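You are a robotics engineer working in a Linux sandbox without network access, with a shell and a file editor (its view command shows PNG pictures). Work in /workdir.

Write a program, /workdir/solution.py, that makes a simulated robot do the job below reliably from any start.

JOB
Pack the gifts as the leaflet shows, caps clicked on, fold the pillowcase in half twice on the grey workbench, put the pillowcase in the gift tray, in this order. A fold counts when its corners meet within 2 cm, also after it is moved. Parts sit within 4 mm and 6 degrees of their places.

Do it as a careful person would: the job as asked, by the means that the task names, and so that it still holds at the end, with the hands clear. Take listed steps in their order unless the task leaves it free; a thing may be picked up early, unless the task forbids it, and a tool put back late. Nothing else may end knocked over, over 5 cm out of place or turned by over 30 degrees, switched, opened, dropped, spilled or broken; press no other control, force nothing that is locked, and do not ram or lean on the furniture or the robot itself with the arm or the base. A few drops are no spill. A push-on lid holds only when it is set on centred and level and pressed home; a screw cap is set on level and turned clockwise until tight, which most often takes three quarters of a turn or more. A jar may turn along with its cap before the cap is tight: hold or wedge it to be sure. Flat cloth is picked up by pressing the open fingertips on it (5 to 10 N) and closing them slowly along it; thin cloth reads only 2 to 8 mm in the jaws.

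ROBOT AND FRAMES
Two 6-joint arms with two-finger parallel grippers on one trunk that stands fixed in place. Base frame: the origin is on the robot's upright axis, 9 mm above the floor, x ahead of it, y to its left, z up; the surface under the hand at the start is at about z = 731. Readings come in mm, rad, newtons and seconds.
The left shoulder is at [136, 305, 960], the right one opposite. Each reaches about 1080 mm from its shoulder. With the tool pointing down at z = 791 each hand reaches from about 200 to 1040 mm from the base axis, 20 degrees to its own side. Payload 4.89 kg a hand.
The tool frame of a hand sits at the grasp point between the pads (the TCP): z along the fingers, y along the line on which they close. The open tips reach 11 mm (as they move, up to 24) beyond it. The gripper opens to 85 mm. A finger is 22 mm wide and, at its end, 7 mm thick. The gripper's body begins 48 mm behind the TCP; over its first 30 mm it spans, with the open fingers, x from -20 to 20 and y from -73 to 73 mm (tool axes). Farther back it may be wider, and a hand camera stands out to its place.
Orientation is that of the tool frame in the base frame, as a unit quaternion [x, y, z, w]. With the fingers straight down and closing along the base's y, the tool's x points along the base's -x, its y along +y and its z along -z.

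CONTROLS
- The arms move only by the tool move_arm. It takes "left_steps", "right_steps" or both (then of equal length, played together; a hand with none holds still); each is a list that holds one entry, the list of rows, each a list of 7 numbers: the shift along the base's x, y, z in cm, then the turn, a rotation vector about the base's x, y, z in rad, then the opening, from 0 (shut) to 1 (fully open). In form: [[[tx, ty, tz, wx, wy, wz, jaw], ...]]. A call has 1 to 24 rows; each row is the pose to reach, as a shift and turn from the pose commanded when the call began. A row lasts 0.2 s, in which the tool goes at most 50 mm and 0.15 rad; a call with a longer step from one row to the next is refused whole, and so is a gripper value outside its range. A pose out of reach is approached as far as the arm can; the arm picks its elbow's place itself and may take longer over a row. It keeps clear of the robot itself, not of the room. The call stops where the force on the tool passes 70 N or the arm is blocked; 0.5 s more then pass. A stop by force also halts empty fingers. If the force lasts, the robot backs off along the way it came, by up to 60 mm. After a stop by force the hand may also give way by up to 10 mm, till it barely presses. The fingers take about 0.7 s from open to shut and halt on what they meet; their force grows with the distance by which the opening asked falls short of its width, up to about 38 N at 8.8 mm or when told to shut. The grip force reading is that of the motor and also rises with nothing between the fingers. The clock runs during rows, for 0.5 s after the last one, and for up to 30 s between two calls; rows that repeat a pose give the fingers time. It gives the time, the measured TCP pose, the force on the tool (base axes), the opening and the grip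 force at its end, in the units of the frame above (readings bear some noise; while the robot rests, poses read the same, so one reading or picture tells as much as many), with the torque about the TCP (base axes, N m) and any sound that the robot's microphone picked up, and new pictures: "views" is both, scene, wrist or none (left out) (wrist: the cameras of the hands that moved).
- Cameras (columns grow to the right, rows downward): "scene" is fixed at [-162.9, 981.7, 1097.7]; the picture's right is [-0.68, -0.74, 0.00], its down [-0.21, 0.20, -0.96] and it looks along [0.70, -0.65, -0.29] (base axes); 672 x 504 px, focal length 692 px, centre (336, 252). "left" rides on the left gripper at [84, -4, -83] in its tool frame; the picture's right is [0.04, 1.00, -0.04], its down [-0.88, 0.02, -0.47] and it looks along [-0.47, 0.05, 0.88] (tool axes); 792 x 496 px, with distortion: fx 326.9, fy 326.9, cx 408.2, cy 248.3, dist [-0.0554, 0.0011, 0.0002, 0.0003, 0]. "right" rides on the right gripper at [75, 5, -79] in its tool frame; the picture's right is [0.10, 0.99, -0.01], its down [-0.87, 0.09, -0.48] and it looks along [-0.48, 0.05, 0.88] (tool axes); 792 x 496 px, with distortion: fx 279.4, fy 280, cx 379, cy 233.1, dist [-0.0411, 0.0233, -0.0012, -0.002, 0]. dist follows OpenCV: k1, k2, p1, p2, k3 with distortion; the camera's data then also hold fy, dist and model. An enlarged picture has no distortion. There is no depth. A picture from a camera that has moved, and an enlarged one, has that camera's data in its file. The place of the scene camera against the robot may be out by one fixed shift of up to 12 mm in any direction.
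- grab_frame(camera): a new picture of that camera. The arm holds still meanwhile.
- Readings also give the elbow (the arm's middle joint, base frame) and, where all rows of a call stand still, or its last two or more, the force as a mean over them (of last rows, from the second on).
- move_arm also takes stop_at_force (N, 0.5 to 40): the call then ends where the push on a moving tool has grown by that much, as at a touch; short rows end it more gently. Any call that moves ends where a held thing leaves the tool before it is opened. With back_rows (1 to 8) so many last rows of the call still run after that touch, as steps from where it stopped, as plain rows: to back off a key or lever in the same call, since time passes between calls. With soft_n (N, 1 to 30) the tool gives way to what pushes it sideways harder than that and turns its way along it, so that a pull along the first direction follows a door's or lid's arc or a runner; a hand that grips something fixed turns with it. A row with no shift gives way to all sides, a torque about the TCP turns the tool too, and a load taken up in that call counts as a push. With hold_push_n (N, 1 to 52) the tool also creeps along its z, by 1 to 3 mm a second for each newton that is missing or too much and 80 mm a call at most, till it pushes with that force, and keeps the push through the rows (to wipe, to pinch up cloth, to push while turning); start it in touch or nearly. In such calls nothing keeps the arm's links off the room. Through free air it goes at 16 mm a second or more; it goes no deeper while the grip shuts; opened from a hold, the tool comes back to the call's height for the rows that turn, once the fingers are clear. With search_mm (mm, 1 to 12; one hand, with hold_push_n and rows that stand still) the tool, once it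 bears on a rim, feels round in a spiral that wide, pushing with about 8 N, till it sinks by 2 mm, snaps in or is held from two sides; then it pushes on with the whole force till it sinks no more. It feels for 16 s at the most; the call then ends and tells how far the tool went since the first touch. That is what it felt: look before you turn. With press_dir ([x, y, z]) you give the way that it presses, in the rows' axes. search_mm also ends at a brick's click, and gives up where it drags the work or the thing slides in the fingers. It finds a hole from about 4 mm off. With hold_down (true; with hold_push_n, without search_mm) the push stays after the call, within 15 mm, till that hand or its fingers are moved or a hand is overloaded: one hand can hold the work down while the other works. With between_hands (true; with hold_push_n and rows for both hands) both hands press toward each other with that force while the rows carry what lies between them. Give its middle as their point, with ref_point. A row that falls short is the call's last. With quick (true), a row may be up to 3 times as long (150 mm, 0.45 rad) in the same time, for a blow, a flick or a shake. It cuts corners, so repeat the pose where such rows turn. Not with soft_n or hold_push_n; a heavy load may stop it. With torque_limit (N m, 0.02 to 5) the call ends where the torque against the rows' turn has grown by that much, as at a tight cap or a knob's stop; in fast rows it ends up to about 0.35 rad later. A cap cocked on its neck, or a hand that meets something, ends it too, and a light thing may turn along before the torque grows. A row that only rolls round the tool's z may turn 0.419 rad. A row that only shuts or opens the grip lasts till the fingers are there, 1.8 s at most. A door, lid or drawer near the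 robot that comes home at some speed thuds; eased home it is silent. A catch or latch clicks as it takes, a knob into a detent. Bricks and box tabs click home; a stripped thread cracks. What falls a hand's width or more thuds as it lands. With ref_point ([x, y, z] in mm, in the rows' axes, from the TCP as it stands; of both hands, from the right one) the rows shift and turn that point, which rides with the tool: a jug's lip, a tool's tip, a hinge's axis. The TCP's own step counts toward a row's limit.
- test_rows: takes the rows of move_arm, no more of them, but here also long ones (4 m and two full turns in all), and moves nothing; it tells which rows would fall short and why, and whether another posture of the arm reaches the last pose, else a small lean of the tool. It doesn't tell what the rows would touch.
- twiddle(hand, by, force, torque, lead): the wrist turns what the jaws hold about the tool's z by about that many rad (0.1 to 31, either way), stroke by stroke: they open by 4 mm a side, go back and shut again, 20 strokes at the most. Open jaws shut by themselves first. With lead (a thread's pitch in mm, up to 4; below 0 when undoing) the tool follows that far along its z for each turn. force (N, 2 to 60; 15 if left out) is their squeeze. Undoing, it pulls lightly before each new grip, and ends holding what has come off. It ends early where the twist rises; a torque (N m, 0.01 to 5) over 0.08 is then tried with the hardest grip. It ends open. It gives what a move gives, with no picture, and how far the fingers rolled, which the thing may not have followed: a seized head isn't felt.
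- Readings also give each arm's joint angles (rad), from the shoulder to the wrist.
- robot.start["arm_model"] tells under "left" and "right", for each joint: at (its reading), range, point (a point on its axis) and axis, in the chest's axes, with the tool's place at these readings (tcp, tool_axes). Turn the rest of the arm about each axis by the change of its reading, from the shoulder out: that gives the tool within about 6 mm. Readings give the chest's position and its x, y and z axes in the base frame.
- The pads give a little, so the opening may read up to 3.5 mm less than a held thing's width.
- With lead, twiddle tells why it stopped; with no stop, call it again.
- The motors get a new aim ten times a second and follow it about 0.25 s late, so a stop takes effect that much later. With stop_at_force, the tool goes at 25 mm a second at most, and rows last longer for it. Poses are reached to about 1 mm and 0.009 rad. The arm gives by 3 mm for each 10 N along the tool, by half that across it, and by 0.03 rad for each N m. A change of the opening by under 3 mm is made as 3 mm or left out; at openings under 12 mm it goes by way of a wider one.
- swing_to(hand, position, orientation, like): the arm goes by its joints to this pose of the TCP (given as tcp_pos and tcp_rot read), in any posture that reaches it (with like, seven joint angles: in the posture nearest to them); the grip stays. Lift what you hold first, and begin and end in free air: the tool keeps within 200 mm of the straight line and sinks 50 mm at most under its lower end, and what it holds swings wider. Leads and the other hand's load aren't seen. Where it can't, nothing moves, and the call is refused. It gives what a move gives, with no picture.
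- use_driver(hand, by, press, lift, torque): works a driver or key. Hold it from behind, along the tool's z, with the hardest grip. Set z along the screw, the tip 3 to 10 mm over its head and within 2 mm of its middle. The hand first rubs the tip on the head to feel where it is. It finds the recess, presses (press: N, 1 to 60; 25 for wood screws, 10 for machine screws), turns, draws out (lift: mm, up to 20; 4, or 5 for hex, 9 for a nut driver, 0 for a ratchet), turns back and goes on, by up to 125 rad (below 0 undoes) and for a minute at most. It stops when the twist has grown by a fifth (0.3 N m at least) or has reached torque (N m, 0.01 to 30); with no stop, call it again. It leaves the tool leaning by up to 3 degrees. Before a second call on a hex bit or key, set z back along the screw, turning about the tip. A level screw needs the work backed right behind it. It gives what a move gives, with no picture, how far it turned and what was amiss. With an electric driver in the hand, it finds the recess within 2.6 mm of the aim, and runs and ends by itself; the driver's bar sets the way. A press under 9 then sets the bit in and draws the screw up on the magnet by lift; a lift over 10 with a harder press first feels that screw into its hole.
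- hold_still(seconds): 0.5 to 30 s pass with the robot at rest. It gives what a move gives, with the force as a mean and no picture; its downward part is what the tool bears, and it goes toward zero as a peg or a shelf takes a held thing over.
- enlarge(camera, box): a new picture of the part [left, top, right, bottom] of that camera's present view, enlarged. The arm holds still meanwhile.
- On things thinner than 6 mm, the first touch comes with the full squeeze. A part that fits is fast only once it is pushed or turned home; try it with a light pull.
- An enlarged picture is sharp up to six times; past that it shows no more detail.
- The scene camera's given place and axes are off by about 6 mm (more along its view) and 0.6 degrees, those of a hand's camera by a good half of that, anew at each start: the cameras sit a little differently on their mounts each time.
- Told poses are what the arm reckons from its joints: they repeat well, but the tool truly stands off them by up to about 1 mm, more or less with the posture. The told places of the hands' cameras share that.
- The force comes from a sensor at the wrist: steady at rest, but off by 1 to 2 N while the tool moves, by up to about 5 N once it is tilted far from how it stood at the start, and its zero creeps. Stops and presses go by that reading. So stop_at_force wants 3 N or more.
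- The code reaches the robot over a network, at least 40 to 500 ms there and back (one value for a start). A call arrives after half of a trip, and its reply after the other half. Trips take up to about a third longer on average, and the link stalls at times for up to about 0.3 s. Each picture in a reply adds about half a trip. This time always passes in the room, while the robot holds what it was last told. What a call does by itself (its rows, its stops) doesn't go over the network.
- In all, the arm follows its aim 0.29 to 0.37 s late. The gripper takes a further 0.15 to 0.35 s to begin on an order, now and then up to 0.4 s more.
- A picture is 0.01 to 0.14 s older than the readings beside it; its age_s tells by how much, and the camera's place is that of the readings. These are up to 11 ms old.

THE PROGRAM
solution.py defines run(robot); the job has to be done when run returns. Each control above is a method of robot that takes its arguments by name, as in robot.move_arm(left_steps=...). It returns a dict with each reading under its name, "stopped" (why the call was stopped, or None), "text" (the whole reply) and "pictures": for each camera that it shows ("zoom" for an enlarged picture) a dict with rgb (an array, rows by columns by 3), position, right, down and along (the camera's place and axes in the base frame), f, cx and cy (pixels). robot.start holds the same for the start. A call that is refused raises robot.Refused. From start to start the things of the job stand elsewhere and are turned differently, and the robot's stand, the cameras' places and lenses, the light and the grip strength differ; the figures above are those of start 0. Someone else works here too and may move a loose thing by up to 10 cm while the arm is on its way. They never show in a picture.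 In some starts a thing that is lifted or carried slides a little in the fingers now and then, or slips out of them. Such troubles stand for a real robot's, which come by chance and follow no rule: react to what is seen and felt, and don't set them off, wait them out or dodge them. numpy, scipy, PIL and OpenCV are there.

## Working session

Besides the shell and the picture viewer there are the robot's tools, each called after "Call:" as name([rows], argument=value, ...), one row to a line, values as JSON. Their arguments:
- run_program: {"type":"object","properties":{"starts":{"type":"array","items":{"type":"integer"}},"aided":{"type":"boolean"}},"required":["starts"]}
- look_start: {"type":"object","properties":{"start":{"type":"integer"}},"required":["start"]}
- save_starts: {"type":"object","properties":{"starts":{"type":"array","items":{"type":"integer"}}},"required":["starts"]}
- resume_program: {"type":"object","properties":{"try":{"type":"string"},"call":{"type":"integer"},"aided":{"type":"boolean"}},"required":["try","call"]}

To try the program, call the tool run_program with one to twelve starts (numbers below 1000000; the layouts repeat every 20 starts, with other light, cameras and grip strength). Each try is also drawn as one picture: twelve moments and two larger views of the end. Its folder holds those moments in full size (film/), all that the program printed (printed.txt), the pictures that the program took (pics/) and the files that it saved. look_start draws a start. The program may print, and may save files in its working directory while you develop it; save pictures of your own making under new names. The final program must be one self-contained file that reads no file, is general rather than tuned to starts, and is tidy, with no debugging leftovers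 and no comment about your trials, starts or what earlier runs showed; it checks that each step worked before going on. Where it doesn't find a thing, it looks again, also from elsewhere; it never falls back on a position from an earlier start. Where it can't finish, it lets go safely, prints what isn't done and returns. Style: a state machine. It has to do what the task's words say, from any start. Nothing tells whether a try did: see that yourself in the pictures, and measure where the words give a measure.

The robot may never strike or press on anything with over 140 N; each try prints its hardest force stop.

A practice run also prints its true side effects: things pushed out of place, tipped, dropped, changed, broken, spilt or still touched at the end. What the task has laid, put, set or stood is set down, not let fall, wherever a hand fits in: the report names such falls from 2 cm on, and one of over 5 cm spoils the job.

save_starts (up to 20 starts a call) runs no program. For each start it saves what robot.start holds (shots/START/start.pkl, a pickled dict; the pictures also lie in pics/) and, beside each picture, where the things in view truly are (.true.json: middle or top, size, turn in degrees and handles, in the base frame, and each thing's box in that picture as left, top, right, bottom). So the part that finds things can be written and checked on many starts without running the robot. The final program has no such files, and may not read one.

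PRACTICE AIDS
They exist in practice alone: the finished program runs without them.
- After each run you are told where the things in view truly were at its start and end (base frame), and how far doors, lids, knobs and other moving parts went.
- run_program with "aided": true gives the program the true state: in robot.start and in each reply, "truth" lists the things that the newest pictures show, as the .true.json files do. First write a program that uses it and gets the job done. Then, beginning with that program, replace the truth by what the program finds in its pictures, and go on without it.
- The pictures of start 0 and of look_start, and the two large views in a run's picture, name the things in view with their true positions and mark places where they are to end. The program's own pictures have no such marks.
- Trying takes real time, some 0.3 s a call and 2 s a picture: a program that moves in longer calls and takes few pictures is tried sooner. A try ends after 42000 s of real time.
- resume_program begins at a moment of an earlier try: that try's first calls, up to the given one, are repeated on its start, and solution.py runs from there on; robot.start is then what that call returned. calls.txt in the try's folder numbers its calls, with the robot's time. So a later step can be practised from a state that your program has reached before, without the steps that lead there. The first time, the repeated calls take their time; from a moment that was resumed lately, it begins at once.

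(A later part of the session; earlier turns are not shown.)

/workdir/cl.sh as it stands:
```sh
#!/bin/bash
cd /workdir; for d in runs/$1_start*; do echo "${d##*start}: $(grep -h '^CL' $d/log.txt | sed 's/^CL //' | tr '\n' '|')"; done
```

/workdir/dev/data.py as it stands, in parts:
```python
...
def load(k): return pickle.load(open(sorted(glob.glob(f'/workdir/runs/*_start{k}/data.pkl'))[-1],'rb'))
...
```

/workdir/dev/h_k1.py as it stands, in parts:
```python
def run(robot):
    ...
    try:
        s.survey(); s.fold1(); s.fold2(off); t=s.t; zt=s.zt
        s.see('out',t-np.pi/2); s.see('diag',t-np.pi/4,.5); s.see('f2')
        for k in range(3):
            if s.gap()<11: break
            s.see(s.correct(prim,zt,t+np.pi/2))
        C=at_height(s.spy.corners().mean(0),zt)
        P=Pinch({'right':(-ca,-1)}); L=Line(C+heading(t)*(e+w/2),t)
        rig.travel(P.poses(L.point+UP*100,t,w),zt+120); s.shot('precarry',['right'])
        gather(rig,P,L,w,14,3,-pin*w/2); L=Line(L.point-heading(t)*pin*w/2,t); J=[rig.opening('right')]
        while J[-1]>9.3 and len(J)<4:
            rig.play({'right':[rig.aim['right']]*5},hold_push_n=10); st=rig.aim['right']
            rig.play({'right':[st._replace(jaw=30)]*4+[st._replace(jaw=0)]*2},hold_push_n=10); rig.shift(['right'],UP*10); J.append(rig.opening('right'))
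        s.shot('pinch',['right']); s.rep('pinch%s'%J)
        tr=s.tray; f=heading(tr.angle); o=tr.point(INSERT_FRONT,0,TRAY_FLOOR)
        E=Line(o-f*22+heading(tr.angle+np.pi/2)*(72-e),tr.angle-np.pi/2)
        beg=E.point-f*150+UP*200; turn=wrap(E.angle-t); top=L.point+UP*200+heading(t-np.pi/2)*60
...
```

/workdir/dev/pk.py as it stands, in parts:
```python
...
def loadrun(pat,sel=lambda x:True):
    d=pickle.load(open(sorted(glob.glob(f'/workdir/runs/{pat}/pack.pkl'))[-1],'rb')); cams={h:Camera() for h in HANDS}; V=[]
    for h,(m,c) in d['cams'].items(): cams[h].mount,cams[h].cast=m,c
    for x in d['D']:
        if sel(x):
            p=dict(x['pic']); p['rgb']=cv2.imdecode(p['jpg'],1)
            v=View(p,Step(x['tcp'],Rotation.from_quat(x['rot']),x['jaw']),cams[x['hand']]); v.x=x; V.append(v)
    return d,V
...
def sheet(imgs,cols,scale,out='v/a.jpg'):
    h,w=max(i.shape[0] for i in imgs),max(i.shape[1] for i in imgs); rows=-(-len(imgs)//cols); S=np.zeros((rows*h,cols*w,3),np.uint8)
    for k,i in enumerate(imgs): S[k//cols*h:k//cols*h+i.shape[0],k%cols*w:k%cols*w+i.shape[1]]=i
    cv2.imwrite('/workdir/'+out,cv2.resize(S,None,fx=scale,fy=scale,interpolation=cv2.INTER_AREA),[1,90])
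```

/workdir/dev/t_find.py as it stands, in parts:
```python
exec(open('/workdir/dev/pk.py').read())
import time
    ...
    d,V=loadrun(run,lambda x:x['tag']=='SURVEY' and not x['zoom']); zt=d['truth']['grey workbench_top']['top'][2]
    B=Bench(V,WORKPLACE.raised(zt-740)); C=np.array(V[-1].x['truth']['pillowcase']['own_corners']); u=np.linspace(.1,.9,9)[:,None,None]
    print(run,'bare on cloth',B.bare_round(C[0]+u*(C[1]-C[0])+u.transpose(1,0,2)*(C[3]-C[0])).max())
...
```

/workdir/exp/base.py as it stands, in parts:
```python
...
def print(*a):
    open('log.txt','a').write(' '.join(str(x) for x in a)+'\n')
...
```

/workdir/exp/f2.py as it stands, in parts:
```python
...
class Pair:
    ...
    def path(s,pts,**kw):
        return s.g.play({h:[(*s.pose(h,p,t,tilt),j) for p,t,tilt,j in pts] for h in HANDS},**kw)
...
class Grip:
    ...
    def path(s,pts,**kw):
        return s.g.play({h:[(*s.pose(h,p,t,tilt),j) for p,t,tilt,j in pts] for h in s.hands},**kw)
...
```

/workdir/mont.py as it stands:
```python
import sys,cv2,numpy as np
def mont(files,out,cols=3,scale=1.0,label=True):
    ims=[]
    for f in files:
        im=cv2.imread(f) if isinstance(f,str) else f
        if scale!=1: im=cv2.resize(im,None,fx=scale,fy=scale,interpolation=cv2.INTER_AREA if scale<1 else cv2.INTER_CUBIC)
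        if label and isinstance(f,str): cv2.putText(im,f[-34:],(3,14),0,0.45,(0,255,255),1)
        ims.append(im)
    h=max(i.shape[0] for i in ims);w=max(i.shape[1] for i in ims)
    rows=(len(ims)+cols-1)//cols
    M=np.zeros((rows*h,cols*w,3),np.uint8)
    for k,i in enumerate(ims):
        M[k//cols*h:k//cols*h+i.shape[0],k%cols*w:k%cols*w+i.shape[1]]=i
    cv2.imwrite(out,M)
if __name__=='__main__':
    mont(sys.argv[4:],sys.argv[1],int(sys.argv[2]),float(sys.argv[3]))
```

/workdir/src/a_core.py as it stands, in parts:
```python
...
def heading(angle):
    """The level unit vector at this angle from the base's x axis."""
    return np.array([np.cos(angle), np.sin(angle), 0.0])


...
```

Call:
run_program(starts=[0,1,2,3,4,5,6,7,8,9], aided=true)

```text
start 0: the program ran to its end; ended at 214 s after 129 calls; force stops 0; side effects: none; picture: runs/032_start0/film.png
truly, at the start (base frame, mm): pillow mist bottle middle [692.0, 629.0, 791.0], turned -49.0 degrees; sleep balm jar middle [500.0, 507.0, 761.0], turned 4.0 degrees; lavender oil bottle middle [606.0, 560.0, 779.0], turned 139.0 degrees; white spray cap middle [718.0, 522.0, 753.0], turned -111.0 degrees; balm lid middle [599.0, 443.0, 747.0], turned 126.0 degrees; pillowcase middle [688.0, 191.0, 731.0], its own corners [[452.0, 298.0, 732.0], [520.0, 4.0, 732.0], [914.0, 90.0, 733.0], [846.0, 383.0, 732.0]], 100% lying open; grey workbench top [865.0, 203.0, 731.0], turned -76.0 degrees; gift tray top [715.0, -178.0, 735.0], turned -76.0 degrees; small gift board middle [616.0, 522.0, 735.0], turned -65.0 degrees
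truly, at the end (base frame, mm): pillow mist bottle middle [692.0, 629.0, 791.0], turned -49.0 degrees; sleep balm jar middle [500.0, 507.0, 761.0], turned 4.0 degrees; lavender oil bottle middle [606.0, 560.0, 779.0], turned 139.0 degrees; white spray cap middle [718.0, 522.0, 753.0], turned -111.0 degrees; balm lid middle [599.0, 443.0, 747.0], turned 126.0 degrees; pillowcase middle [648.0, 166.0, 736.0], its own corners [[768.0, 135.0, 732.0], [757.0, 128.0, 732.0], [755.0, 118.0, 732.0], [753.0, 125.0, 738.0]], 27% lying open; grey workbench top [865.0, 203.0, 731.0], turned -76.0 degrees; gift tray top [715.0, -178.0, 735.0], turned -76.0 degrees; gift tray middle [753.0, -169.0, 751.0], turned -76.0 degrees; small gift board middle [616.0, 522.0, 735.0], turned -65.0 degrees; gift set leaflet middle [1140.0, 86.0, 857.0], turned -66.0 degrees

start 1: the program ran to its end; ended at 235 s after 114 calls; force stops 0; side effects: none; picture: runs/032_start1/film.png
truly, at the start (base frame, mm): pillow mist bottle middle [639.0, 324.0, 788.0], turned 152.0 degrees; sleep balm jar middle [489.0, 311.0, 761.0], turned -63.0 degrees; lavender oil bottle middle [625.0, 209.0, 777.0], turned -41.0 degrees; white spray cap middle [753.0, 229.0, 753.0], turned 15.0 degrees; balm lid middle [709.0, 295.0, 747.0], turned -1.0 degrees; pillowcase middle [638.0, -65.0, 732.0], its own corners [[434.0, 94.0, 732.0], [431.0, -208.0, 732.0], [833.0, -218.0, 733.0], [837.0, 84.0, 732.0]], 100% lying open; grey workbench top [812.0, -96.0, 731.0], turned -90.0 degrees; gift tray top [579.0, -430.0, 735.0], turned -90.0 degrees; small gift board middle [622.0, 269.0, 735.0], turned -110.0 degrees; gift tray middle [616.0, -430.0, 750.0], turned -90.0 degrees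; gift set leaflet middle [1009.0, -68.0, 858.0], turned -85.0 degrees
truly, at the end (base frame, mm): pillow mist bottle middle [639.0, 324.0, 788.0], turned 152.0 degrees; sleep balm jar middle [489.0, 311.0, 761.0], turned -63.0 degrees; lavender oil bottle middle [625.0, 209.0, 777.0], turned -41.0 degrees; white spray cap middle [753.0, 229.0, 753.0], turned 15.0 degrees; balm lid middle [709.0, 295.0, 747.0], turned -1.0 degrees; pillowcase middle [551.0, -386.0, 745.0], its own corners [[623.0, -319.0, 737.0], [587.0, -320.0, 739.0], [631.0, -319.0, 736.0], [621.0, -326.0, 739.0]], 22% lying open; grey workbench top [812.0, -96.0, 731.0], turned -90.0 degrees; gift tray top [569.0, -420.0, 735.0], turned -89.0 degrees; gift tray middle [607.0, -420.0, 750.0], turned -89.0 degrees

start 2: the program ran to its end; ended at 262 s after 115 calls; force stops 0; side effects: none; picture: runs/032_start2/film.png
truly, at the start (base frame, mm): pillow mist bottle middle [635.0, 298.0, 797.0], turned -36.0 degrees; sleep balm jar middle [423.0, 363.0, 765.0], turned 90.0 degrees; lavender oil bottle middle [471.0, 255.0, 786.0], turned 107.0 degrees; white spray cap middle [612.0, 198.0, 761.0], turned 61.0 degrees; balm lid middle [395.0, 218.0, 755.0], turned -38.0 degrees; pillowcase middle [519.0, -63.0, 740.0], its own corners [[335.0, 120.0, 740.0], [295.0, -179.0, 740.0], [694.0, -237.0, 741.0], [734.0, 61.0, 740.0]], 100% lying open; grey workbench top [688.0, -114.0, 739.0], turned -97.0 degrees; gift tray top [415.0, -418.0, 743.0], turned -97.0 degrees; gift set leaflet middle [905.0, -176.0, 870.0], turned -117.0 degrees; small gift board middle [497.0, 267.0, 743.0], turned -97.0 degrees; gift tray middle [453.0, -423.0, 758.0], turned -97.0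 degrees
truly, at the end (base frame, mm): pillow mist bottle middle [635.0, 298.0, 797.0], turned -36.0 degrees; sleep balm jar middle [423.0, 363.0, 765.0], turned 90.0 degrees; lavender oil bottle middle [471.0, 255.0, 786.0], turned 107.0 degrees; white spray cap middle [612.0, 198.0, 761.0], turned 61.0 degrees; balm lid middle [395.0, 218.0, 755.0], turned -38.0 degrees; pillowcase middle [399.0, -390.0, 756.0], its own corners [[502.0, -389.0, 745.0], [495.0, -390.0, 744.0], [478.0, -418.0, 744.0], [501.0, -406.0, 746.0]], 18% lying open; grey workbench top [688.0, -114.0, 739.0], turned -97.0 degrees; gift tray top [415.0, -418.0, 743.0], turned -97.0 degrees; gift tray middle [453.0, -423.0, 758.0], turned -97.0 degrees; small gift board middle [497.0, 267.0, 743.0], turned -97.0 degrees

start 3: the program ran to its end; ended at 230 s after 98 calls; force stops 1, the hardest at 70 N; side effects: none; picture: runs/032_start3/film.png
truly, at the start (base frame, mm): pillow mist bottle middle [657.0, 317.0, 798.0], turned -26.0 degrees; sleep balm jar middle [437.0, 303.0, 767.0], turned 163.0 degrees; lavender oil bottle middle [507.0, 359.0, 786.0], turned -45.0 degrees; white spray cap middle [639.0, 359.0, 758.0], turned -110.0 degrees; balm lid middle [490.0, 230.0, 752.0], turned 162.0 degrees; pillowcase middle [558.0, -12.0, 737.0], its own corners [[353.0, 146.0, 737.0], [351.0, -156.0, 737.0], [754.0, -163.0, 738.0], [756.0, 138.0, 737.0]], 100% lying open; grey workbench top [732.0, -41.0, 736.0], turned -90.0 degrees; gift tray top [497.0, -377.0, 740.0], turned -90.0 degrees; small gift board middle [562.0, 317.0, 740.0], turned -63.0 degrees; gift tray middle [539.0, -377.0, 757.0], turned -90.0 degrees
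truly, at the end (base frame, mm): pillow mist bottle middle [657.0, 317.0, 798.0], turned -26.0 degrees; sleep balm jar middle [437.0, 303.0, 767.0], turned 163.0 degrees; lavender oil bottle middle [507.0, 359.0, 786.0], turned -45.0 degrees; white spray cap middle [639.0, 359.0, 758.0], turned -110.0 degrees; balm lid middle [490.0, 230.0, 752.0], turned 162.0 degrees; pillowcase middle [516.0, -331.0, 752.0], its own corners [[603.0, -294.0, 744.0], [607.0, -294.0, 743.0], [617.0, -299.0, 741.0], [598.0, -300.0, 746.0]], 18% lying open; grey workbench top [732.0, -41.0, 736.0], turned -90.0 degrees; gift tray middle [539.0, -377.0, 757.0], turned -90.0 degrees; gift set leaflet middle [957.0, -128.0, 878.0], turned -99.0 degrees; small gift board middle [562.0, 317.0, 740.0], turned -63.0 degrees

start 4: the program ran to its end; ended at 198 s after 97 calls; force stops 1, the hardest at 212 N; side effects: none; picture: runs/032_start4/film.png
truly, at the start (base frame, mm): pillow mist bottle middle [480.0, 418.0, 795.0], turned -55.0 degrees; sleep balm jar middle [420.0, 324.0, 759.0], turned -165.0 degrees; lavender oil bottle middle [671.0, 408.0, 784.0], turned -78.0 degrees; white spray cap middle [567.0, 419.0, 759.0], turned 160.0 degrees; balm lid middle [593.0, 349.0, 754.0], turned -82.0 degrees; pillowcase middle [576.0, 43.0, 738.0], its own corners [[369.0, 198.0, 739.0], [372.0, -104.0, 739.0], [774.0, -105.0, 740.0], [772.0, 196.0, 739.0]], 100% lying open; grey workbench top [751.0, 16.0, 738.0], turned -89.0 degrees; gift tray top [525.0, -323.0, 742.0], turned -89.0 degrees; gift tray middle [562.0, -323.0, 757.0], turned -89.0 degrees; small gift board middle [555.0, 390.0, 742.0], turned -106.0 degrees; gift set leaflet middle [945.0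, 4.0, 875.0], turned -80.0 degrees
truly, at the end (base frame, mm): pillow mist bottle middle [480.0, 418.0, 795.0], turned -55.0 degrees; sleep balm jar middle [420.0, 324.0, 759.0], turned -165.0 degrees; lavender oil bottle middle [671.0, 408.0, 784.0], turned -78.0 degrees; white spray cap middle [567.0, 419.0, 759.0], turned 160.0 degrees; balm lid middle [593.0, 349.0, 754.0], turned -82.0 degrees; pillowcase middle [515.0, -286.0, 751.0], its own corners [[616.0, -221.0, 744.0], [615.0, -235.0, 744.0], [622.0, -240.0, 742.0], [617.0, -237.0, 748.0]], 24% lying open; grey workbench top [751.0, 16.0, 738.0], turned -89.0 degrees; gift tray top [525.0, -319.0, 742.0], turned -89.0 degrees; gift tray middle [562.0, -318.0, 757.0], turned -89.0 degrees; small gift board middle [555.0, 390.0, 742.0], turned -106.0 degrees; gift set leaflet middle [945.0, 4.0, 875.0], turned -80.0 degrees

start 5: the program ran to its end; ended at 243 s after 97 calls; force stops 1, the hardest at 124 N; side effects: none; picture: runs/032_start5/film.png
truly, at the start (base frame, mm): pillow mist bottle middle [761.0, 227.0, 813.0], turned 27.0 degrees; sleep balm jar middle [575.0, 310.0, 781.0], turned -104.0 degrees; lavender oil bottle middle [538.0, 277.0, 800.0], turned -2.0 degrees; white spray cap middle [668.0, 425.0, 762.0], turned -10.0 degrees; balm lid middle [750.0, 346.0, 765.0], turned -46.0 degrees; pillowcase middle [643.0, -9.0, 749.0], its own corners [[462.0, 176.0, 749.0], [418.0, -122.0, 749.0], [815.0, -187.0, 751.0], [860.0, 111.0, 749.0]], 100% lying open; grey workbench top [811.0, -63.0, 748.0], turned -98.0 degrees; gift tray top [529.0, -362.0, 753.0], turned -98.0 degrees; small gift board middle [652.0, 311.0, 752.0], turned -101.0 degrees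; gift tray middle [572.0, -368.0, 770.0], turned -98.0 degrees
truly, at the end (base frame, mm): pillow mist bottle middle [761.0, 227.0, 813.0], turned 27.0 degrees; sleep balm jar middle [575.0, 310.0, 781.0], turned -104.0 degrees; lavender oil bottle middle [538.0, 277.0, 800.0], turned -2.0 degrees; white spray cap middle [668.0, 425.0, 762.0], turned -10.0 degrees; balm lid middle [750.0, 346.0, 765.0], turned -46.0 degrees; pillowcase middle [550.0, -320.0, 765.0], its own corners [[656.0, -297.0, 753.0], [632.0, -274.0, 754.0], [631.0, -282.0, 753.0], [652.0, -310.0, 757.0]], 18% lying open; grey workbench top [811.0, -63.0, 748.0], turned -98.0 degrees; gift tray top [529.0, -360.0, 753.0], turned -98.0 degrees; gift tray middle [572.0, -366.0, 770.0], turned -98.0 degrees; gift set leaflet middle [1018.0, -132.0, 874.0], turned -90.0 degrees

start 6: the program ran to its end; ended at 254 s after 99 calls; force stops 1, the hardest at 170 N; side effects: gt tray is still touched; picture: runs/032_start6/film.png
truly, at the start (base frame, mm): pillow mist bottle middle [679.0, 155.0, 793.0], turned 26.0 degrees; sleep balm jar middle [639.0, 266.0, 762.0], turned -31.0 degrees; lavender oil bottle middle [582.0, 194.0, 780.0], turned 156.0 degrees; white spray cap middle [729.0, 132.0, 753.0], turned -175.0 degrees; balm lid middle [526.0, 215.0, 747.0], turned 77.0 degrees; pillowcase middle [600.0, -94.0, 731.0], its own corners [[430.0, 100.0, 731.0], [369.0, -195.0, 731.0], [763.0, -281.0, 733.0], [824.0, 14.0, 731.0]], 100% lying open; grey workbench top [765.0, -158.0, 731.0], turned -101.0 degrees; gift tray top [468.0, -440.0, 735.0], turned -101.0 degrees; small gift board middle [647.0, 223.0, 734.0], turned -106.0 degrees; gift tray middle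 [509.0, -449.0, 752.0], turned -101.0 degrees; gift set leaflet middle [978.0, -246.0, 859.0], turned -117.0 degrees
truly, at the end (base frame, mm): pillow mist bottle middle [679.0, 155.0, 793.0], turned 26.0 degrees; sleep balm jar middle [639.0, 266.0, 762.0], turned -31.0 degrees; lavender oil bottle middle [582.0, 194.0, 780.0], turned 156.0 degrees; white spray cap middle [729.0, 132.0, 753.0], turned -175.0 degrees; balm lid middle [526.0, 215.0, 747.0], turned 77.0 degrees; pillowcase middle [537.0, -426.0, 749.0], its own corners [[563.0, -357.0, 738.0], [565.0, -382.0, 736.0], [587.0, -403.0, 736.0], [581.0, -409.0, 747.0]], 17% lying open; grey workbench top [765.0, -158.0, 731.0], turned -101.0 degrees; gift tray top [468.0, -441.0, 735.0], turned -101.0 degrees; gift tray middle [509.0, -449.0, 752.0], turned -101.0 degrees; gift set leaflet middle [978.0, -246.0, 859.0], turned -117.0 degrees

start 7: the program ran to its end; ended at 234 s after 109 calls; force stops 0; side effects: none; picture: runs/032_start7/film.png
truly, at the start (base frame, mm): pillow mist bottle middle [569.0, 178.0, 799.0], turned -91.0 degrees; sleep balm jar middle [641.0, 262.0, 775.0], turned 179.0 degrees; lavender oil bottle middle [754.0, 289.0, 793.0], turned 111.0 degrees; white spray cap middle [703.0, 269.0, 766.0], turned -61.0 degrees; balm lid middle [818.0, 185.0, 759.0], turned -177.0 degrees; pillowcase middle [695.0, -99.0, 744.0], its own corners [[519.0, 90.0, 744.0], [468.0, -207.0, 744.0], [864.0, -280.0, 745.0], [915.0, 17.0, 744.0]], 100% lying open; grey workbench top [862.0, -156.0, 743.0], turned -99.0 degrees; gift tray top [575.0, -449.0, 747.0], turned -99.0 degrees; small gift board middle [769.0, 232.0, 747.0], turned -91.0 degrees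; gift tray middle [617.0, -456.0, 764.0], turned -99.0 degrees
truly, at the end (base frame, mm): pillow mist bottle middle [569.0, 178.0, 799.0], turned -91.0 degrees; sleep balm jar middle [641.0, 262.0, 775.0], turned 179.0 degrees; lavender oil bottle middle [754.0, 289.0, 793.0], turned 111.0 degrees; white spray cap middle [703.0, 269.0, 766.0], turned -61.0 degrees; balm lid middle [818.0, 185.0, 759.0], turned -177.0 degrees; pillowcase middle [587.0, -418.0, 756.0], its own corners [[684.0, -359.0, 749.0], [668.0, -355.0, 750.0], [677.0, -355.0, 748.0], [688.0, -372.0, 748.0]], 25% lying open; grey workbench top [862.0, -156.0, 743.0], turned -99.0 degrees; gift tray top [575.0, -449.0, 747.0], turned -99.0 degrees; gift tray middle [617.0, -456.0, 764.0], turned -99.0 degrees

start 8: the program ran to its end; ended at 211 s after 109 calls; force stops 0; side effects: none; picture: runs/032_start8/film.png
truly, at the start (base frame, mm): pillow mist bottle middle [598.0, 461.0, 810.0], turned 132.0 degrees; sleep balm jar middle [416.0, 514.0, 777.0], turned -55.0 degrees; lavender oil bottle middle [451.0, 429.0, 798.0], turned -88.0 degrees; white spray cap middle [553.0, 418.0, 772.0], turned -125.0 degrees; balm lid middle [656.0, 378.0, 766.0], turned 75.0 degrees; pillowcase middle [612.0, 130.0, 750.0], its own corners [[399.0, 278.0, 750.0], [412.0, -23.0, 750.0], [815.0, -11.0, 752.0], [802.0, 290.0, 750.0]], 100% lying open; grey workbench top [787.0, 110.0, 750.0], turned -87.0 degrees; gift tray top [570.0, -237.0, 753.0], turned -87.0 degrees; small gift board middle [560.0, 448.0, 754.0], turned -95.0 degrees; gift tray middle [610.0, -235.0, 769.0], turned -87.0 degrees
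truly, at the end (base frame, mm): pillow mist bottle middle [598.0, 461.0, 810.0], turned 132.0 degrees; sleep balm jar middle [416.0, 514.0, 777.0], turned -55.0 degrees; lavender oil bottle middle [451.0, 429.0, 798.0], turned -88.0 degrees; white spray cap middle [553.0, 418.0, 772.0], turned -125.0 degrees; balm lid middle [656.0, 378.0, 766.0], turned 75.0 degrees; pillowcase middle [579.0, -243.0, 764.0], its own corners [[683.0, -241.0, 755.0], [686.0, -245.0, 754.0], [662.0, -261.0, 754.0], [681.0, -244.0, 759.0]], 22% lying open; grey workbench top [787.0, 110.0, 750.0], turned -87.0 degrees; gift tray top [566.0, -263.0, 753.0], turned -93.0 degrees; gift tray middle [606.0, -265.0, 769.0], turned -93.0 degrees; small gift board middle [560.0, 448.0, 754.0], turned -95.0 degrees

start 9: the program ran to its end; ended at 227 s after 111 calls; force stops 0; side effects: none; picture: runs/032_start9/film.png
truly, at the start (base frame, mm): pillow mist bottle middle [771.0, 96.0, 799.0], turned 62.0 degrees; sleep balm jar middle [652.0, 238.0, 776.0], turned 154.0 degrees; lavender oil bottle middle [814.0, 312.0, 760.0], turned 167.0 degrees; white spray cap middle [843.0, 134.0, 767.0], turned 100.0 degrees; balm lid middle [687.0, 149.0, 760.0], turned 57.0 degrees; pillowcase middle [689.0, -140.0, 745.0], its own corners [[530.0, 64.0, 745.0], [453.0, -227.0, 745.0], [841.0, -335.0, 746.0], [918.0, -44.0, 745.0]], 100% lying open; grey workbench top [850.0, -212.0, 744.0], turned -104.0 degrees; gift tray top [538.0, -478.0, 748.0], turned -104.0 degrees; gift tray middle [578.0, -488.0, 765.0], turned -104.0 degrees; small gift board middle [749.0, 192.0, 748.0], turned -104.0 degrees
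truly, at the end (base frame, mm): pillow mist bottle middle [771.0, 96.0, 799.0], turned 62.0 degrees; sleep balm jar middle [652.0, 238.0, 776.0], turned 154.0 degrees; lavender oil bottle middle [814.0, 312.0, 760.0], turned 167.0 degrees; white spray cap middle [843.0, 134.0, 767.0], turned 100.0 degrees; balm lid middle [687.0, 149.0, 760.0], turned 57.0 degrees; pillowcase middle [552.0, -472.0, 758.0], its own corners [[665.0, -460.0, 755.0], [659.0, -458.0, 752.0], [646.0, -473.0, 749.0], [663.0, -474.0, 757.0]], 25% lying open; grey workbench top [850.0, -212.0, 744.0], turned -104.0 degrees; gift tray top [526.0, -500.0, 748.0], turned -109.0 degrees; gift tray middle [566.0, -514.0, 765.0], turned -109.0 degrees
```

```bash
cd /workdir && ./cl.sh 032
```

```text
0: 0 drag 85 0|pleat L-6 D3 j4/3|f2 18,1 5,0 -3,7 z6 h32 a27 G21|dragu 18,1 5,0 -3,7 z6 h32 a27 G21|dragu 18,1 5,0 -3,7 z6 h32 a27 G21|dragu 18,1 5,0 -3,7 z6 h32 a27 G21|pinch[0.0] 18,1 5,0 -3,7 z6 h32 a27 G21|down0.0 6,17 2,5 -7,0 z6 h32 a27 G21|tray 6,17 2,5 -7,0 z6 h32 a27 G21|dragv 6,17 2,5 -7,0 z6 h32 a27 G21|dragv 6,17 2,5 -7,0 z6 h32 a27 G21|
1: -6 drag 85 1|pleat L-1 D17 j4/3|f2 15,0 35,-7 8,6 z5 h37 a28 G36|dragu 12,0 32,-8 7,5 z6 h37 a28 G33|dragu 12,1 32,-7 7,5 z6 h37 a28 G34|dragu 11,2 32,-5 7,5 z6 h37 a28 G33|pinch[10.5, 9.6, 6.8] 10,4 37,2 8,11 z10 h44 a22 G39|down6.8 14,2 28,-34 13,8 z8 h51 a18 G45|tray 14,3 30,-33 15,7 z8 h47 a21 G45|dragv 11,-3 19,-38 13,-1 z7 h39 a21 G43|dragv 7,2 6,-34 7,10 z3 h40 a22 G44|
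2: -3 drag 75 0|pleat L3 D7 j5/4|f2 16,-3 8,-3 0,6 z5 h30 a27 G18|dragu 15,-2 8,-2 -1,7 z5 h30 a27 G18|dragu 15,0 8,-2 -2,7 z5 h31 a27 G18|dragu 13,1 7,-2 -3,6 z5 h31 a27 G17|pinch[10.9, 10.9, 10.9, 8.1] 14,1 11,0 -4,6 z6 h43 a20 G19|down8.1 13,0 14,-5 -18,-17 z6 h48 a16 G36|tray 12,-1 10,-6 -24,-15 z19 h47 a17 G39|dragu 18,-3 14,-10 -20,-22 z5 h45 a18 G42|dragu 17,-1 15,-8 -15,-21 z2 h44 a18 G38|
3: -3 fence 75 1|pleat L-7 D6 j7/4|f2 14,1 6,7 -6,14 z5 h32 a27 G23|fenceu 6,-1 4,5 -6,13 z6 h31 a27 G18|fencev 7,-1 5,4 -7,4 z5 h31 a27 G15|fenceu 4,-2 3,3 -7,4 z5 h31 a27 G13|pinch[8.2] 7,-1 11,5 3,6 z6 h35 a20 G13|down7.1 8,3 8,6 3,19 z5 h46 a17 G20|tray 6,5 6,9 1,19 z5 h44 a18 G20|EXC lf.play(paths, stride)|
4: 1 drag 85 0|pleat L-5 D-9 j4/4|f2 13,-2 -4,1 -11,8 z5 h38 a27 G26|dragu 11,-3 -4,-2 -11,6 z5 h38 a26 G23|dragu 12,-1 -4,-1 -11,6 z5 h38 a26 G24|dragu 12,0 -3,-1 -11,5 z5 h38 a26 G24|pinch[8.1] 11,2 -4,1 -9,8 z4 h44 a19 G21|down7.2 13,-1 -2,-1 -7,7 z5 h59 a17 G22|tray 17,-1 3,-3 -2,5 z6 h47 a25 G20|EXC f.play(paths, stride)|
5: -5 fence 75 0|pleat L4 D22 j4/4|f2 14,1 30,-7 20,-6 z5 h27 a27 G31|fenceu 13,1 25,-9 14,-7 z5 h26 a27 G27|fenceu 13,2 26,-7 13,-7 z5 h26 a26 G27|fenceu 13,2 25,-8 13,-7 z5 h26 a26 G27|pinch[8.4] 14,2 30,-3 22,0 z5 h35 a21 G30|down7.6 12,2 30,-23 22,-23 z6 h48 a16 G38|tray 13,1 32,-26 24,-26 z4 h40 a18 G41|EXC f.play(paths, stride)|
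6: -4 fence 75 1|pleat L-0 D5 j10/3|f2 52,-94 43,-63 2,8 z7 h34 a29 G113|fencev 47,-15 22,15 0,0 z5 h36 a23 G50|fenceu 29,-14 18,10 22,-6 z20 h38 a23 G37|fenceu 28,-11 16,12 25,-6 z21 h39 a22 G34|pinch[9.2] 39,-23 34,-13 13,0 z11 h43 a18 G45|down7.2 38,-36 22,-32 9,-18 z13 h54 a13 G54|tray 46,-28 23,-21 7,5 z11 h51 a17 G55|EXC f.play(paths, stride)|
7: 2 drag 75 1|pleat L-3 D-8 j12/7|f2 9,1 -5,-3 -10,7 z6 h38 a27 G21|dragu 9,2 -4,-4 -10,6 z4 h37 a27 G19|dragu 9,1 -3,-5 -10,6 z4 h35 a27 G20|dragu 9,2 -3,-5 -10,4 z4 h34 a27 G20|pinch[5.2] 11,5 0,-2 -8,6 z5 h44 a21 G20|down4.8 14,3 16,-18 10,-2 z4 h44 a22 G24|tray 12,2 17,-20 17,-9 z3 h41 a25 G26|dragv 12,-5 15,-22 17,-13 z2 h41 a25 G26|dragv 12,-6 14,-22 15,-14 z2 h41 a25 G26|
8: -1 fence 85 1|pleat L-6 D4 j4/4|f2 13,-1 3,8 -4,13 z7 h39 a27 G22|fenceu 13,-3 2,7 -4,12 z8 h39 a27 G22|fenceu 11,-2 2,7 -5,12 z6 h39 a27 G22|fenceu 10,-3 3,6 -4,11 z6 h39 a27 G20|pinch[7.2] 12,-1 9,7 7,12 z4 h40 a20 G15|down6.7 12,-1 13,5 -19,-7 z7 h47 a17 G34|tray 15,-1 13,4 -23,-12 z4 h36 a23 G40|fenceu 14,1 10,4 -19,-17 z4 h36 a23 G38|fenceu 3,2 -1,5 -16,-20 z5 h43 a22 G29|
9: 1 fence 75 1|pleat L-3 D-8 j13/11|f2 14,-2 -2,-3 -13,4 z6 h38 a28 G27|fenceu 12,-4 3,-5 -7,1 z6 h35 a28 G19|fenceu 11,-3 4,-5 -6,0 z6 h35 a28 G18|fenceu 12,-3 5,-6 -5,0 z6 h35 a28 G17|pinch[9.5, 8.0] 12,-2 12,-5 19,0 z4 h42 a21 G19|down7.2 13,-3 12,-5 -9,-7 z6 h64 a20 G22|tray 15,-5 15,-10 -6,-17 z8 h47 a25 G25|fenceu 15,-3 15,-8 -4,-17 z9 h46 a25 G25|fenceu 14,-2 15,-8 -3,-17 z8 h44 a25 G24|
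```

```bash
cd /workdir && grep -A12 "CL f2" runs/032_start0/log.txt | cut -c1-200 | head -8; grep -A5 "CL f2" runs/032_start1/log.txt | cut -c1-200; grep -A5 "CL f2" runs/032_start5/log.txt | cut -c1-200; python3 - <<'EOF'
import sys; sys.path.insert(0,'/workdir/dev')
from pk import *
I=[]
for s in (1,2,5,8):
    d,V=loadrun(f'032_start{s}',lambda x:x['tag'] in('out','diag','f2','fenceu','dragu'))
    I+=[cv2.putText(v.rgb[...,::-1].copy(),f"{s} {v.x['tag']}",(5,30),0,1,(0,255,255),2) for v in V[:4]]
sheet(I,4,.6); print(I[0].shape)
EOF
```

```text
CL f2 18,1 5,0 -3,7 z6 h32 a27 G21
  [66] t=146.1 real=308  r:[765.4, 123.7, 862.5] F[0.3, -0.3, 0.5] T[0.04, 0.03, 0.01] o0.0 g29.9  
  [67] t=147.1 real=308 {'hold_push_n': 4} r:[764.6, 124.3, 861.8] F[0.3, -0.4, 0.6] T[0.03, 0.03, 0.03] o0.0 g29.8  
  [68] t=148.6 real=309  r:[765.2, 124.6, 900.9] F[0.8, -0.1, 0.3] T[0.01, 0.12, 0.01] o0.0 g29.6  
  [69] t=150.4 real=311  r:[765.3, 124.6, 901.7] F[0.7, -0.2, 0.2] T[0.03, 0.09, 0.0] o85.0 g0.0  
CL dragu 18,1 5,0 -3,7 z6 h32 a27 G21
  [71] t=152.5 real=313  r:[764.3, 125.2, 900.7] F[0.6, -0.5, 0.2] T[0.06, 0.08, 0.01] o0.0 g30.4  
  [72] t=153.5 real=313 {'hold_push_n': 4} r:[763.7, 125.8, 899.7] F[0.5, -0.5, 0.3] T[0.07, 0.06, -0.01] o0.0 g30.2  
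CL f2 15,0 35,-7 8,6 z5 h37 a28 G36
  [66] t=146.0 real=289  r:[716.7, -115.6, 762.0] F[-0.1, 0.4, 0.6] T[-0.05, -0.01, 0.02] o0.0 g33.0  
  [67] t=148.9 real=297 {'hold_push_n': 4} r:[694.3, -131.7, 756.4] F[1.3, 0.7, 2.6] T[0.0, 0.07, -0.01] o0.0 g33.2  
  [68] t=150.3 real=301  r:[693.5, -132.1, 793.9] F[0.1, 0.7, -0.7] T[-0.1, 0.03, -0.01] o0.0 g33.4  
  [69] t=152.7 real=302  r:[679.9, -102.5, 865.3] F[-0.2, 0.6, 0.2] T[-0.07, -0.03, -0.01] o84.9 g0.0  
CL dragu 12,0 32,-8 7,5 z6 h37 a28 G33
CL f2 14,1 30,-7 20,-6 z5 h27 a27 G31
  [66] t=172.4 real=315  r:[721.1, -65.7, 779.9] F[-0.1, 0.4, 0.2] T[-0.04, -0.01, 0.01] o0.0 g27.6  
  [67] t=175.9 real=322 {'hold_push_n': 4} r:[688.8, -74.7, 770.9] F[2.5, 0.9, 4.6] T[0.0, -0.06, -0.01] o0.0 g27.1  
  [68] t=177.7 real=327  r:[687.1, -75.1, 808.7] F[0.0, 0.4, 0.1] T[-0.06, 0.01, -0.01] o0.0 g27.3  
  [69] t=180.4 real=328  r:[674.7, -46.5, 881.0] F[0.8, 1.4, -0.1] T[-0.19, 0.14, -0.08] o85.3 g0.0  
CL fenceu 13,1 25,-9 14,-7 z5 h26 a27 G27
(498, 792, 3)
```

View /workdir/v/a.jpg

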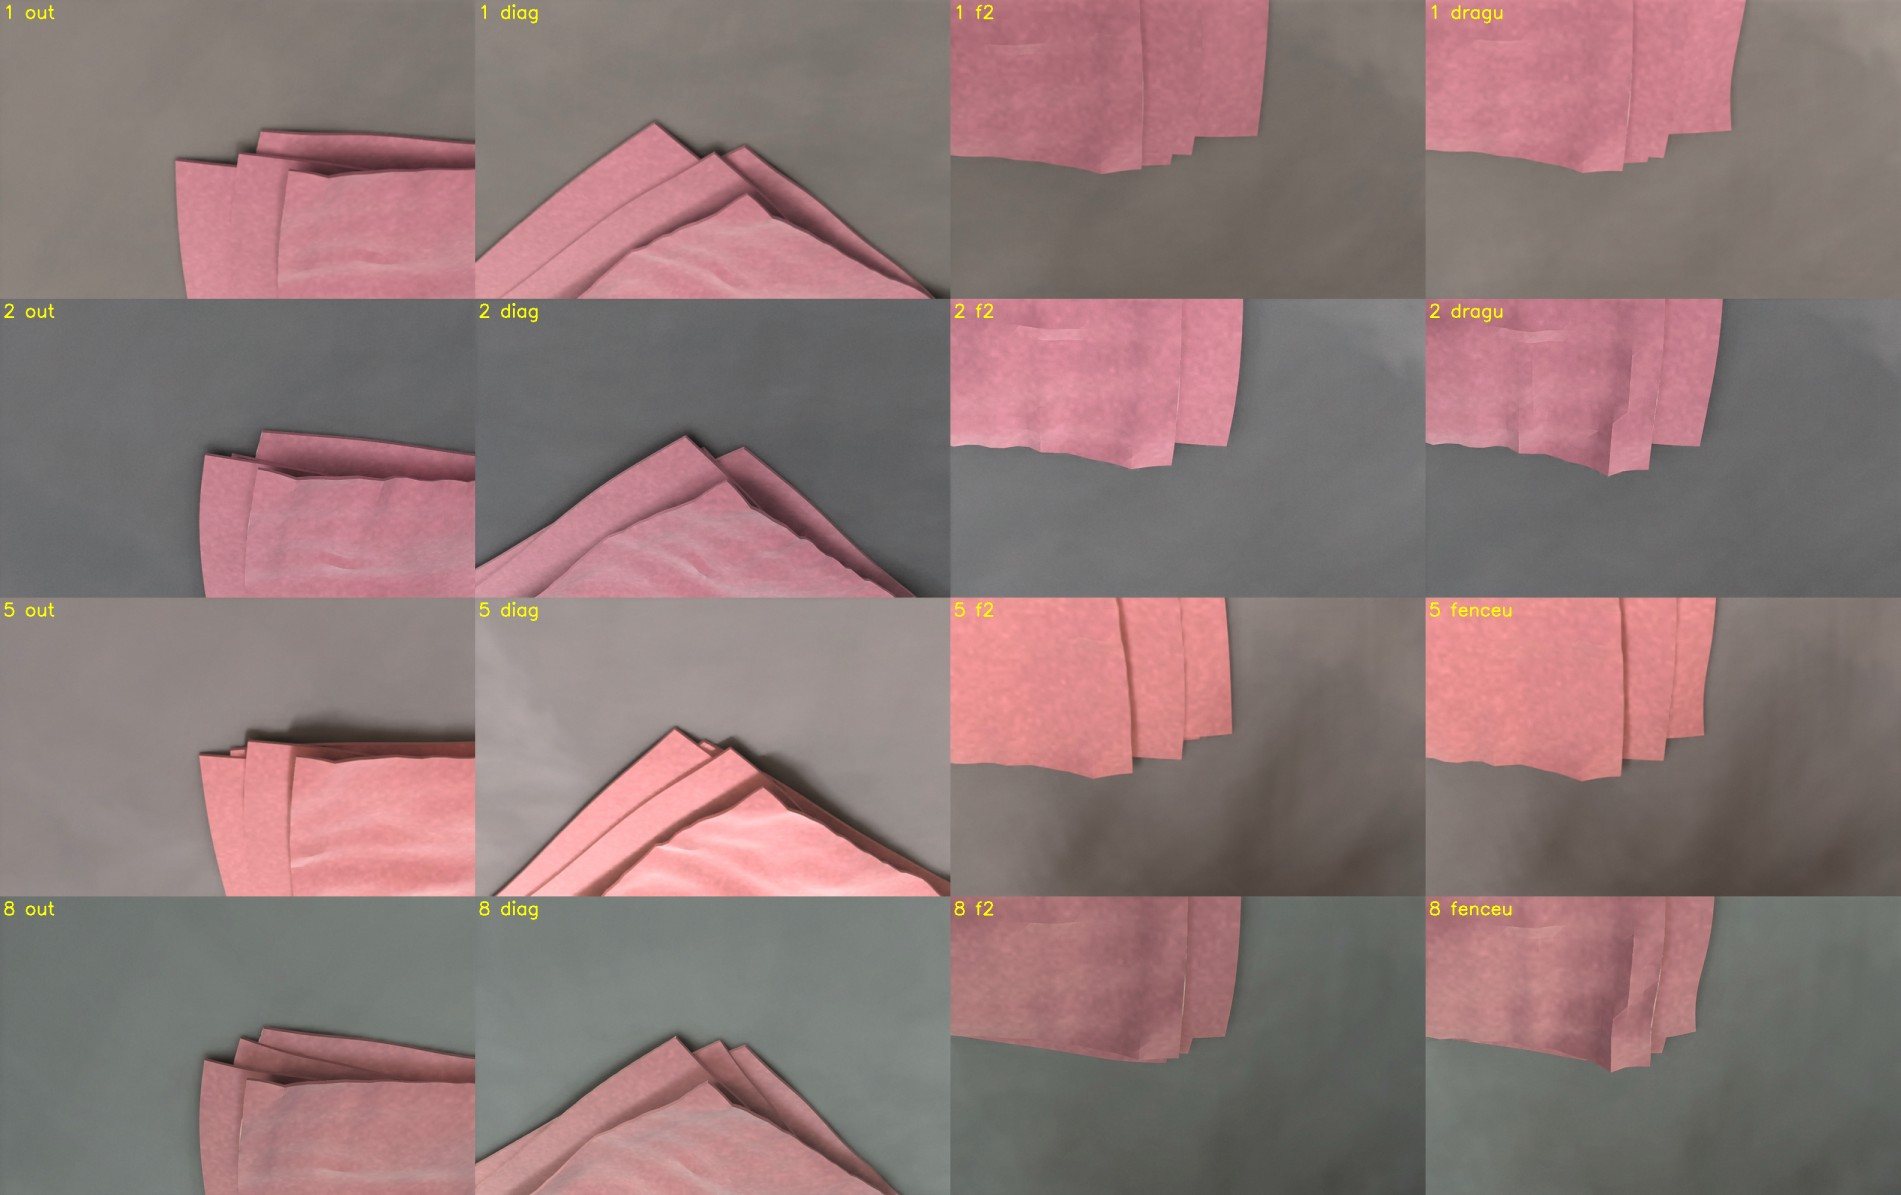

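```bash
cd /workdir && python3 - <<'EOF'
import sys; sys.path.insert(0,'/workdir/dev')
from pk import *
for s in range(10):
    d=pickle.load(open(f'runs/032_start{s}/pack.pkl','rb')); o=''
    for tag in ('strip','pleat','folded0'):
        x=[x for x in d['D'] if x['tag']==tag][0]; C=np.array(x['truth']['pillowcase']['own_corners']); t=x['t']; ax=np.array([-heading(t),heading(t+np.pi/2)])
        o+=' %s 0-3 %s 1-2 %s'%(tag,((C[0]-C[3])@ax.T).round(),((C[1]-C[2])@ax.T).round())
        if tag!='folded0': o+=' len %d %d'%(np.linalg.norm(C[0]-C[1]),np.linalg.norm(C[3]-C[2]))
    print(s,o)
I=[]
for s in (1,3,4,7):
    d,V=loadrun(f'032_start{s}',lambda x:x['tag'] in('precarry','pinch','down','end'))
    I+=[cv2.putText(v.rgb[...,::-1].copy(),f"{s} {v.x['tag']}",(5,30),0,1,(0,255,255),2) for v in V[:4]]
sheet(I,4,.55)
EOF
```

```text
0  strip 0-3 [ 7. -1.] 1-2 [ 8. -3.] len 300 301 pleat 0-3 [23. -0.] 1-2 [ 2. -5.] len 193 173 folded0 0-3 [18.  1.] 1-2 [ 8. -7.]
1  strip 0-3 [8. 0.] 1-2 [ 7. -3.] len 302 300 pleat 0-3 [13. -1.] 1-2 [-11. -10.] len 206 182 folded0 0-3 [15.  0.] 1-2 [ 26. -13.]
2  strip 0-3 [7. 0.] 1-2 [ 7. -3.] len 300 300 pleat 0-3 [12. -1.] 1-2 [ 7. -4.] len 185 180 folded0 0-3 [16. -3.] 1-2 [ 8. -9.]
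3  strip 0-3 [7. 1.] 1-2 [ 7. -2.] len 301 301 pleat 0-3 [11.  2.] 1-2 [ 5. -3.] len 187 180 folded0 0-3 [14.  1.] 1-2 [12. -7.]
4  strip 0-3 [5. 0.] 1-2 [ 5. -4.] len 301 301 pleat 0-3 [ 9. -0.] 1-2 [ 3. -3.] len 201 196 folded0 0-3 [13. -2.] 1-2 [ 8. -7.]
5  strip 0-3 [ 8. -1.] 1-2 [8. 0.] len 300 301 pleat 0-3 [13. -2.] 1-2 [4. 0.] len 200 191 folded0 0-3 [14.  1.] 1-2 [10. -1.]
6  strip 0-3 [6. 0.] 1-2 [ 7. -5.] len 300 301 pleat 0-3 [7. 1.] 1-2 [ 7. -6.] len 189 190 folded0 0-3 [ 52. -94.] 1-2 [ 40. -71.]
7  strip 0-3 [5. 0.] 1-2 [ 7. -3.] len 301 302 pleat 0-3 [ 8. -0.] 1-2 [ 5. -1.] len 204 201 folded0 0-3 [9. 1.] 1-2 [  5. -10.]
8  strip 0-3 [6. 1.] 1-2 [ 7. -2.] len 301 301 pleat 0-3 [12.  0.] 1-2 [ 1. -5.] len 190 179 folded0 0-3 [13. -1.] 1-2 [ 7. -5.]
9  strip 0-3 [4. 2.] 1-2 [ 3. -3.] len 301 301 pleat 0-3 [7. 1.] 1-2 [ 2. -3.] len 212 207 folded0 0-3 [14. -2.] 1-2 [10. -6.]
```

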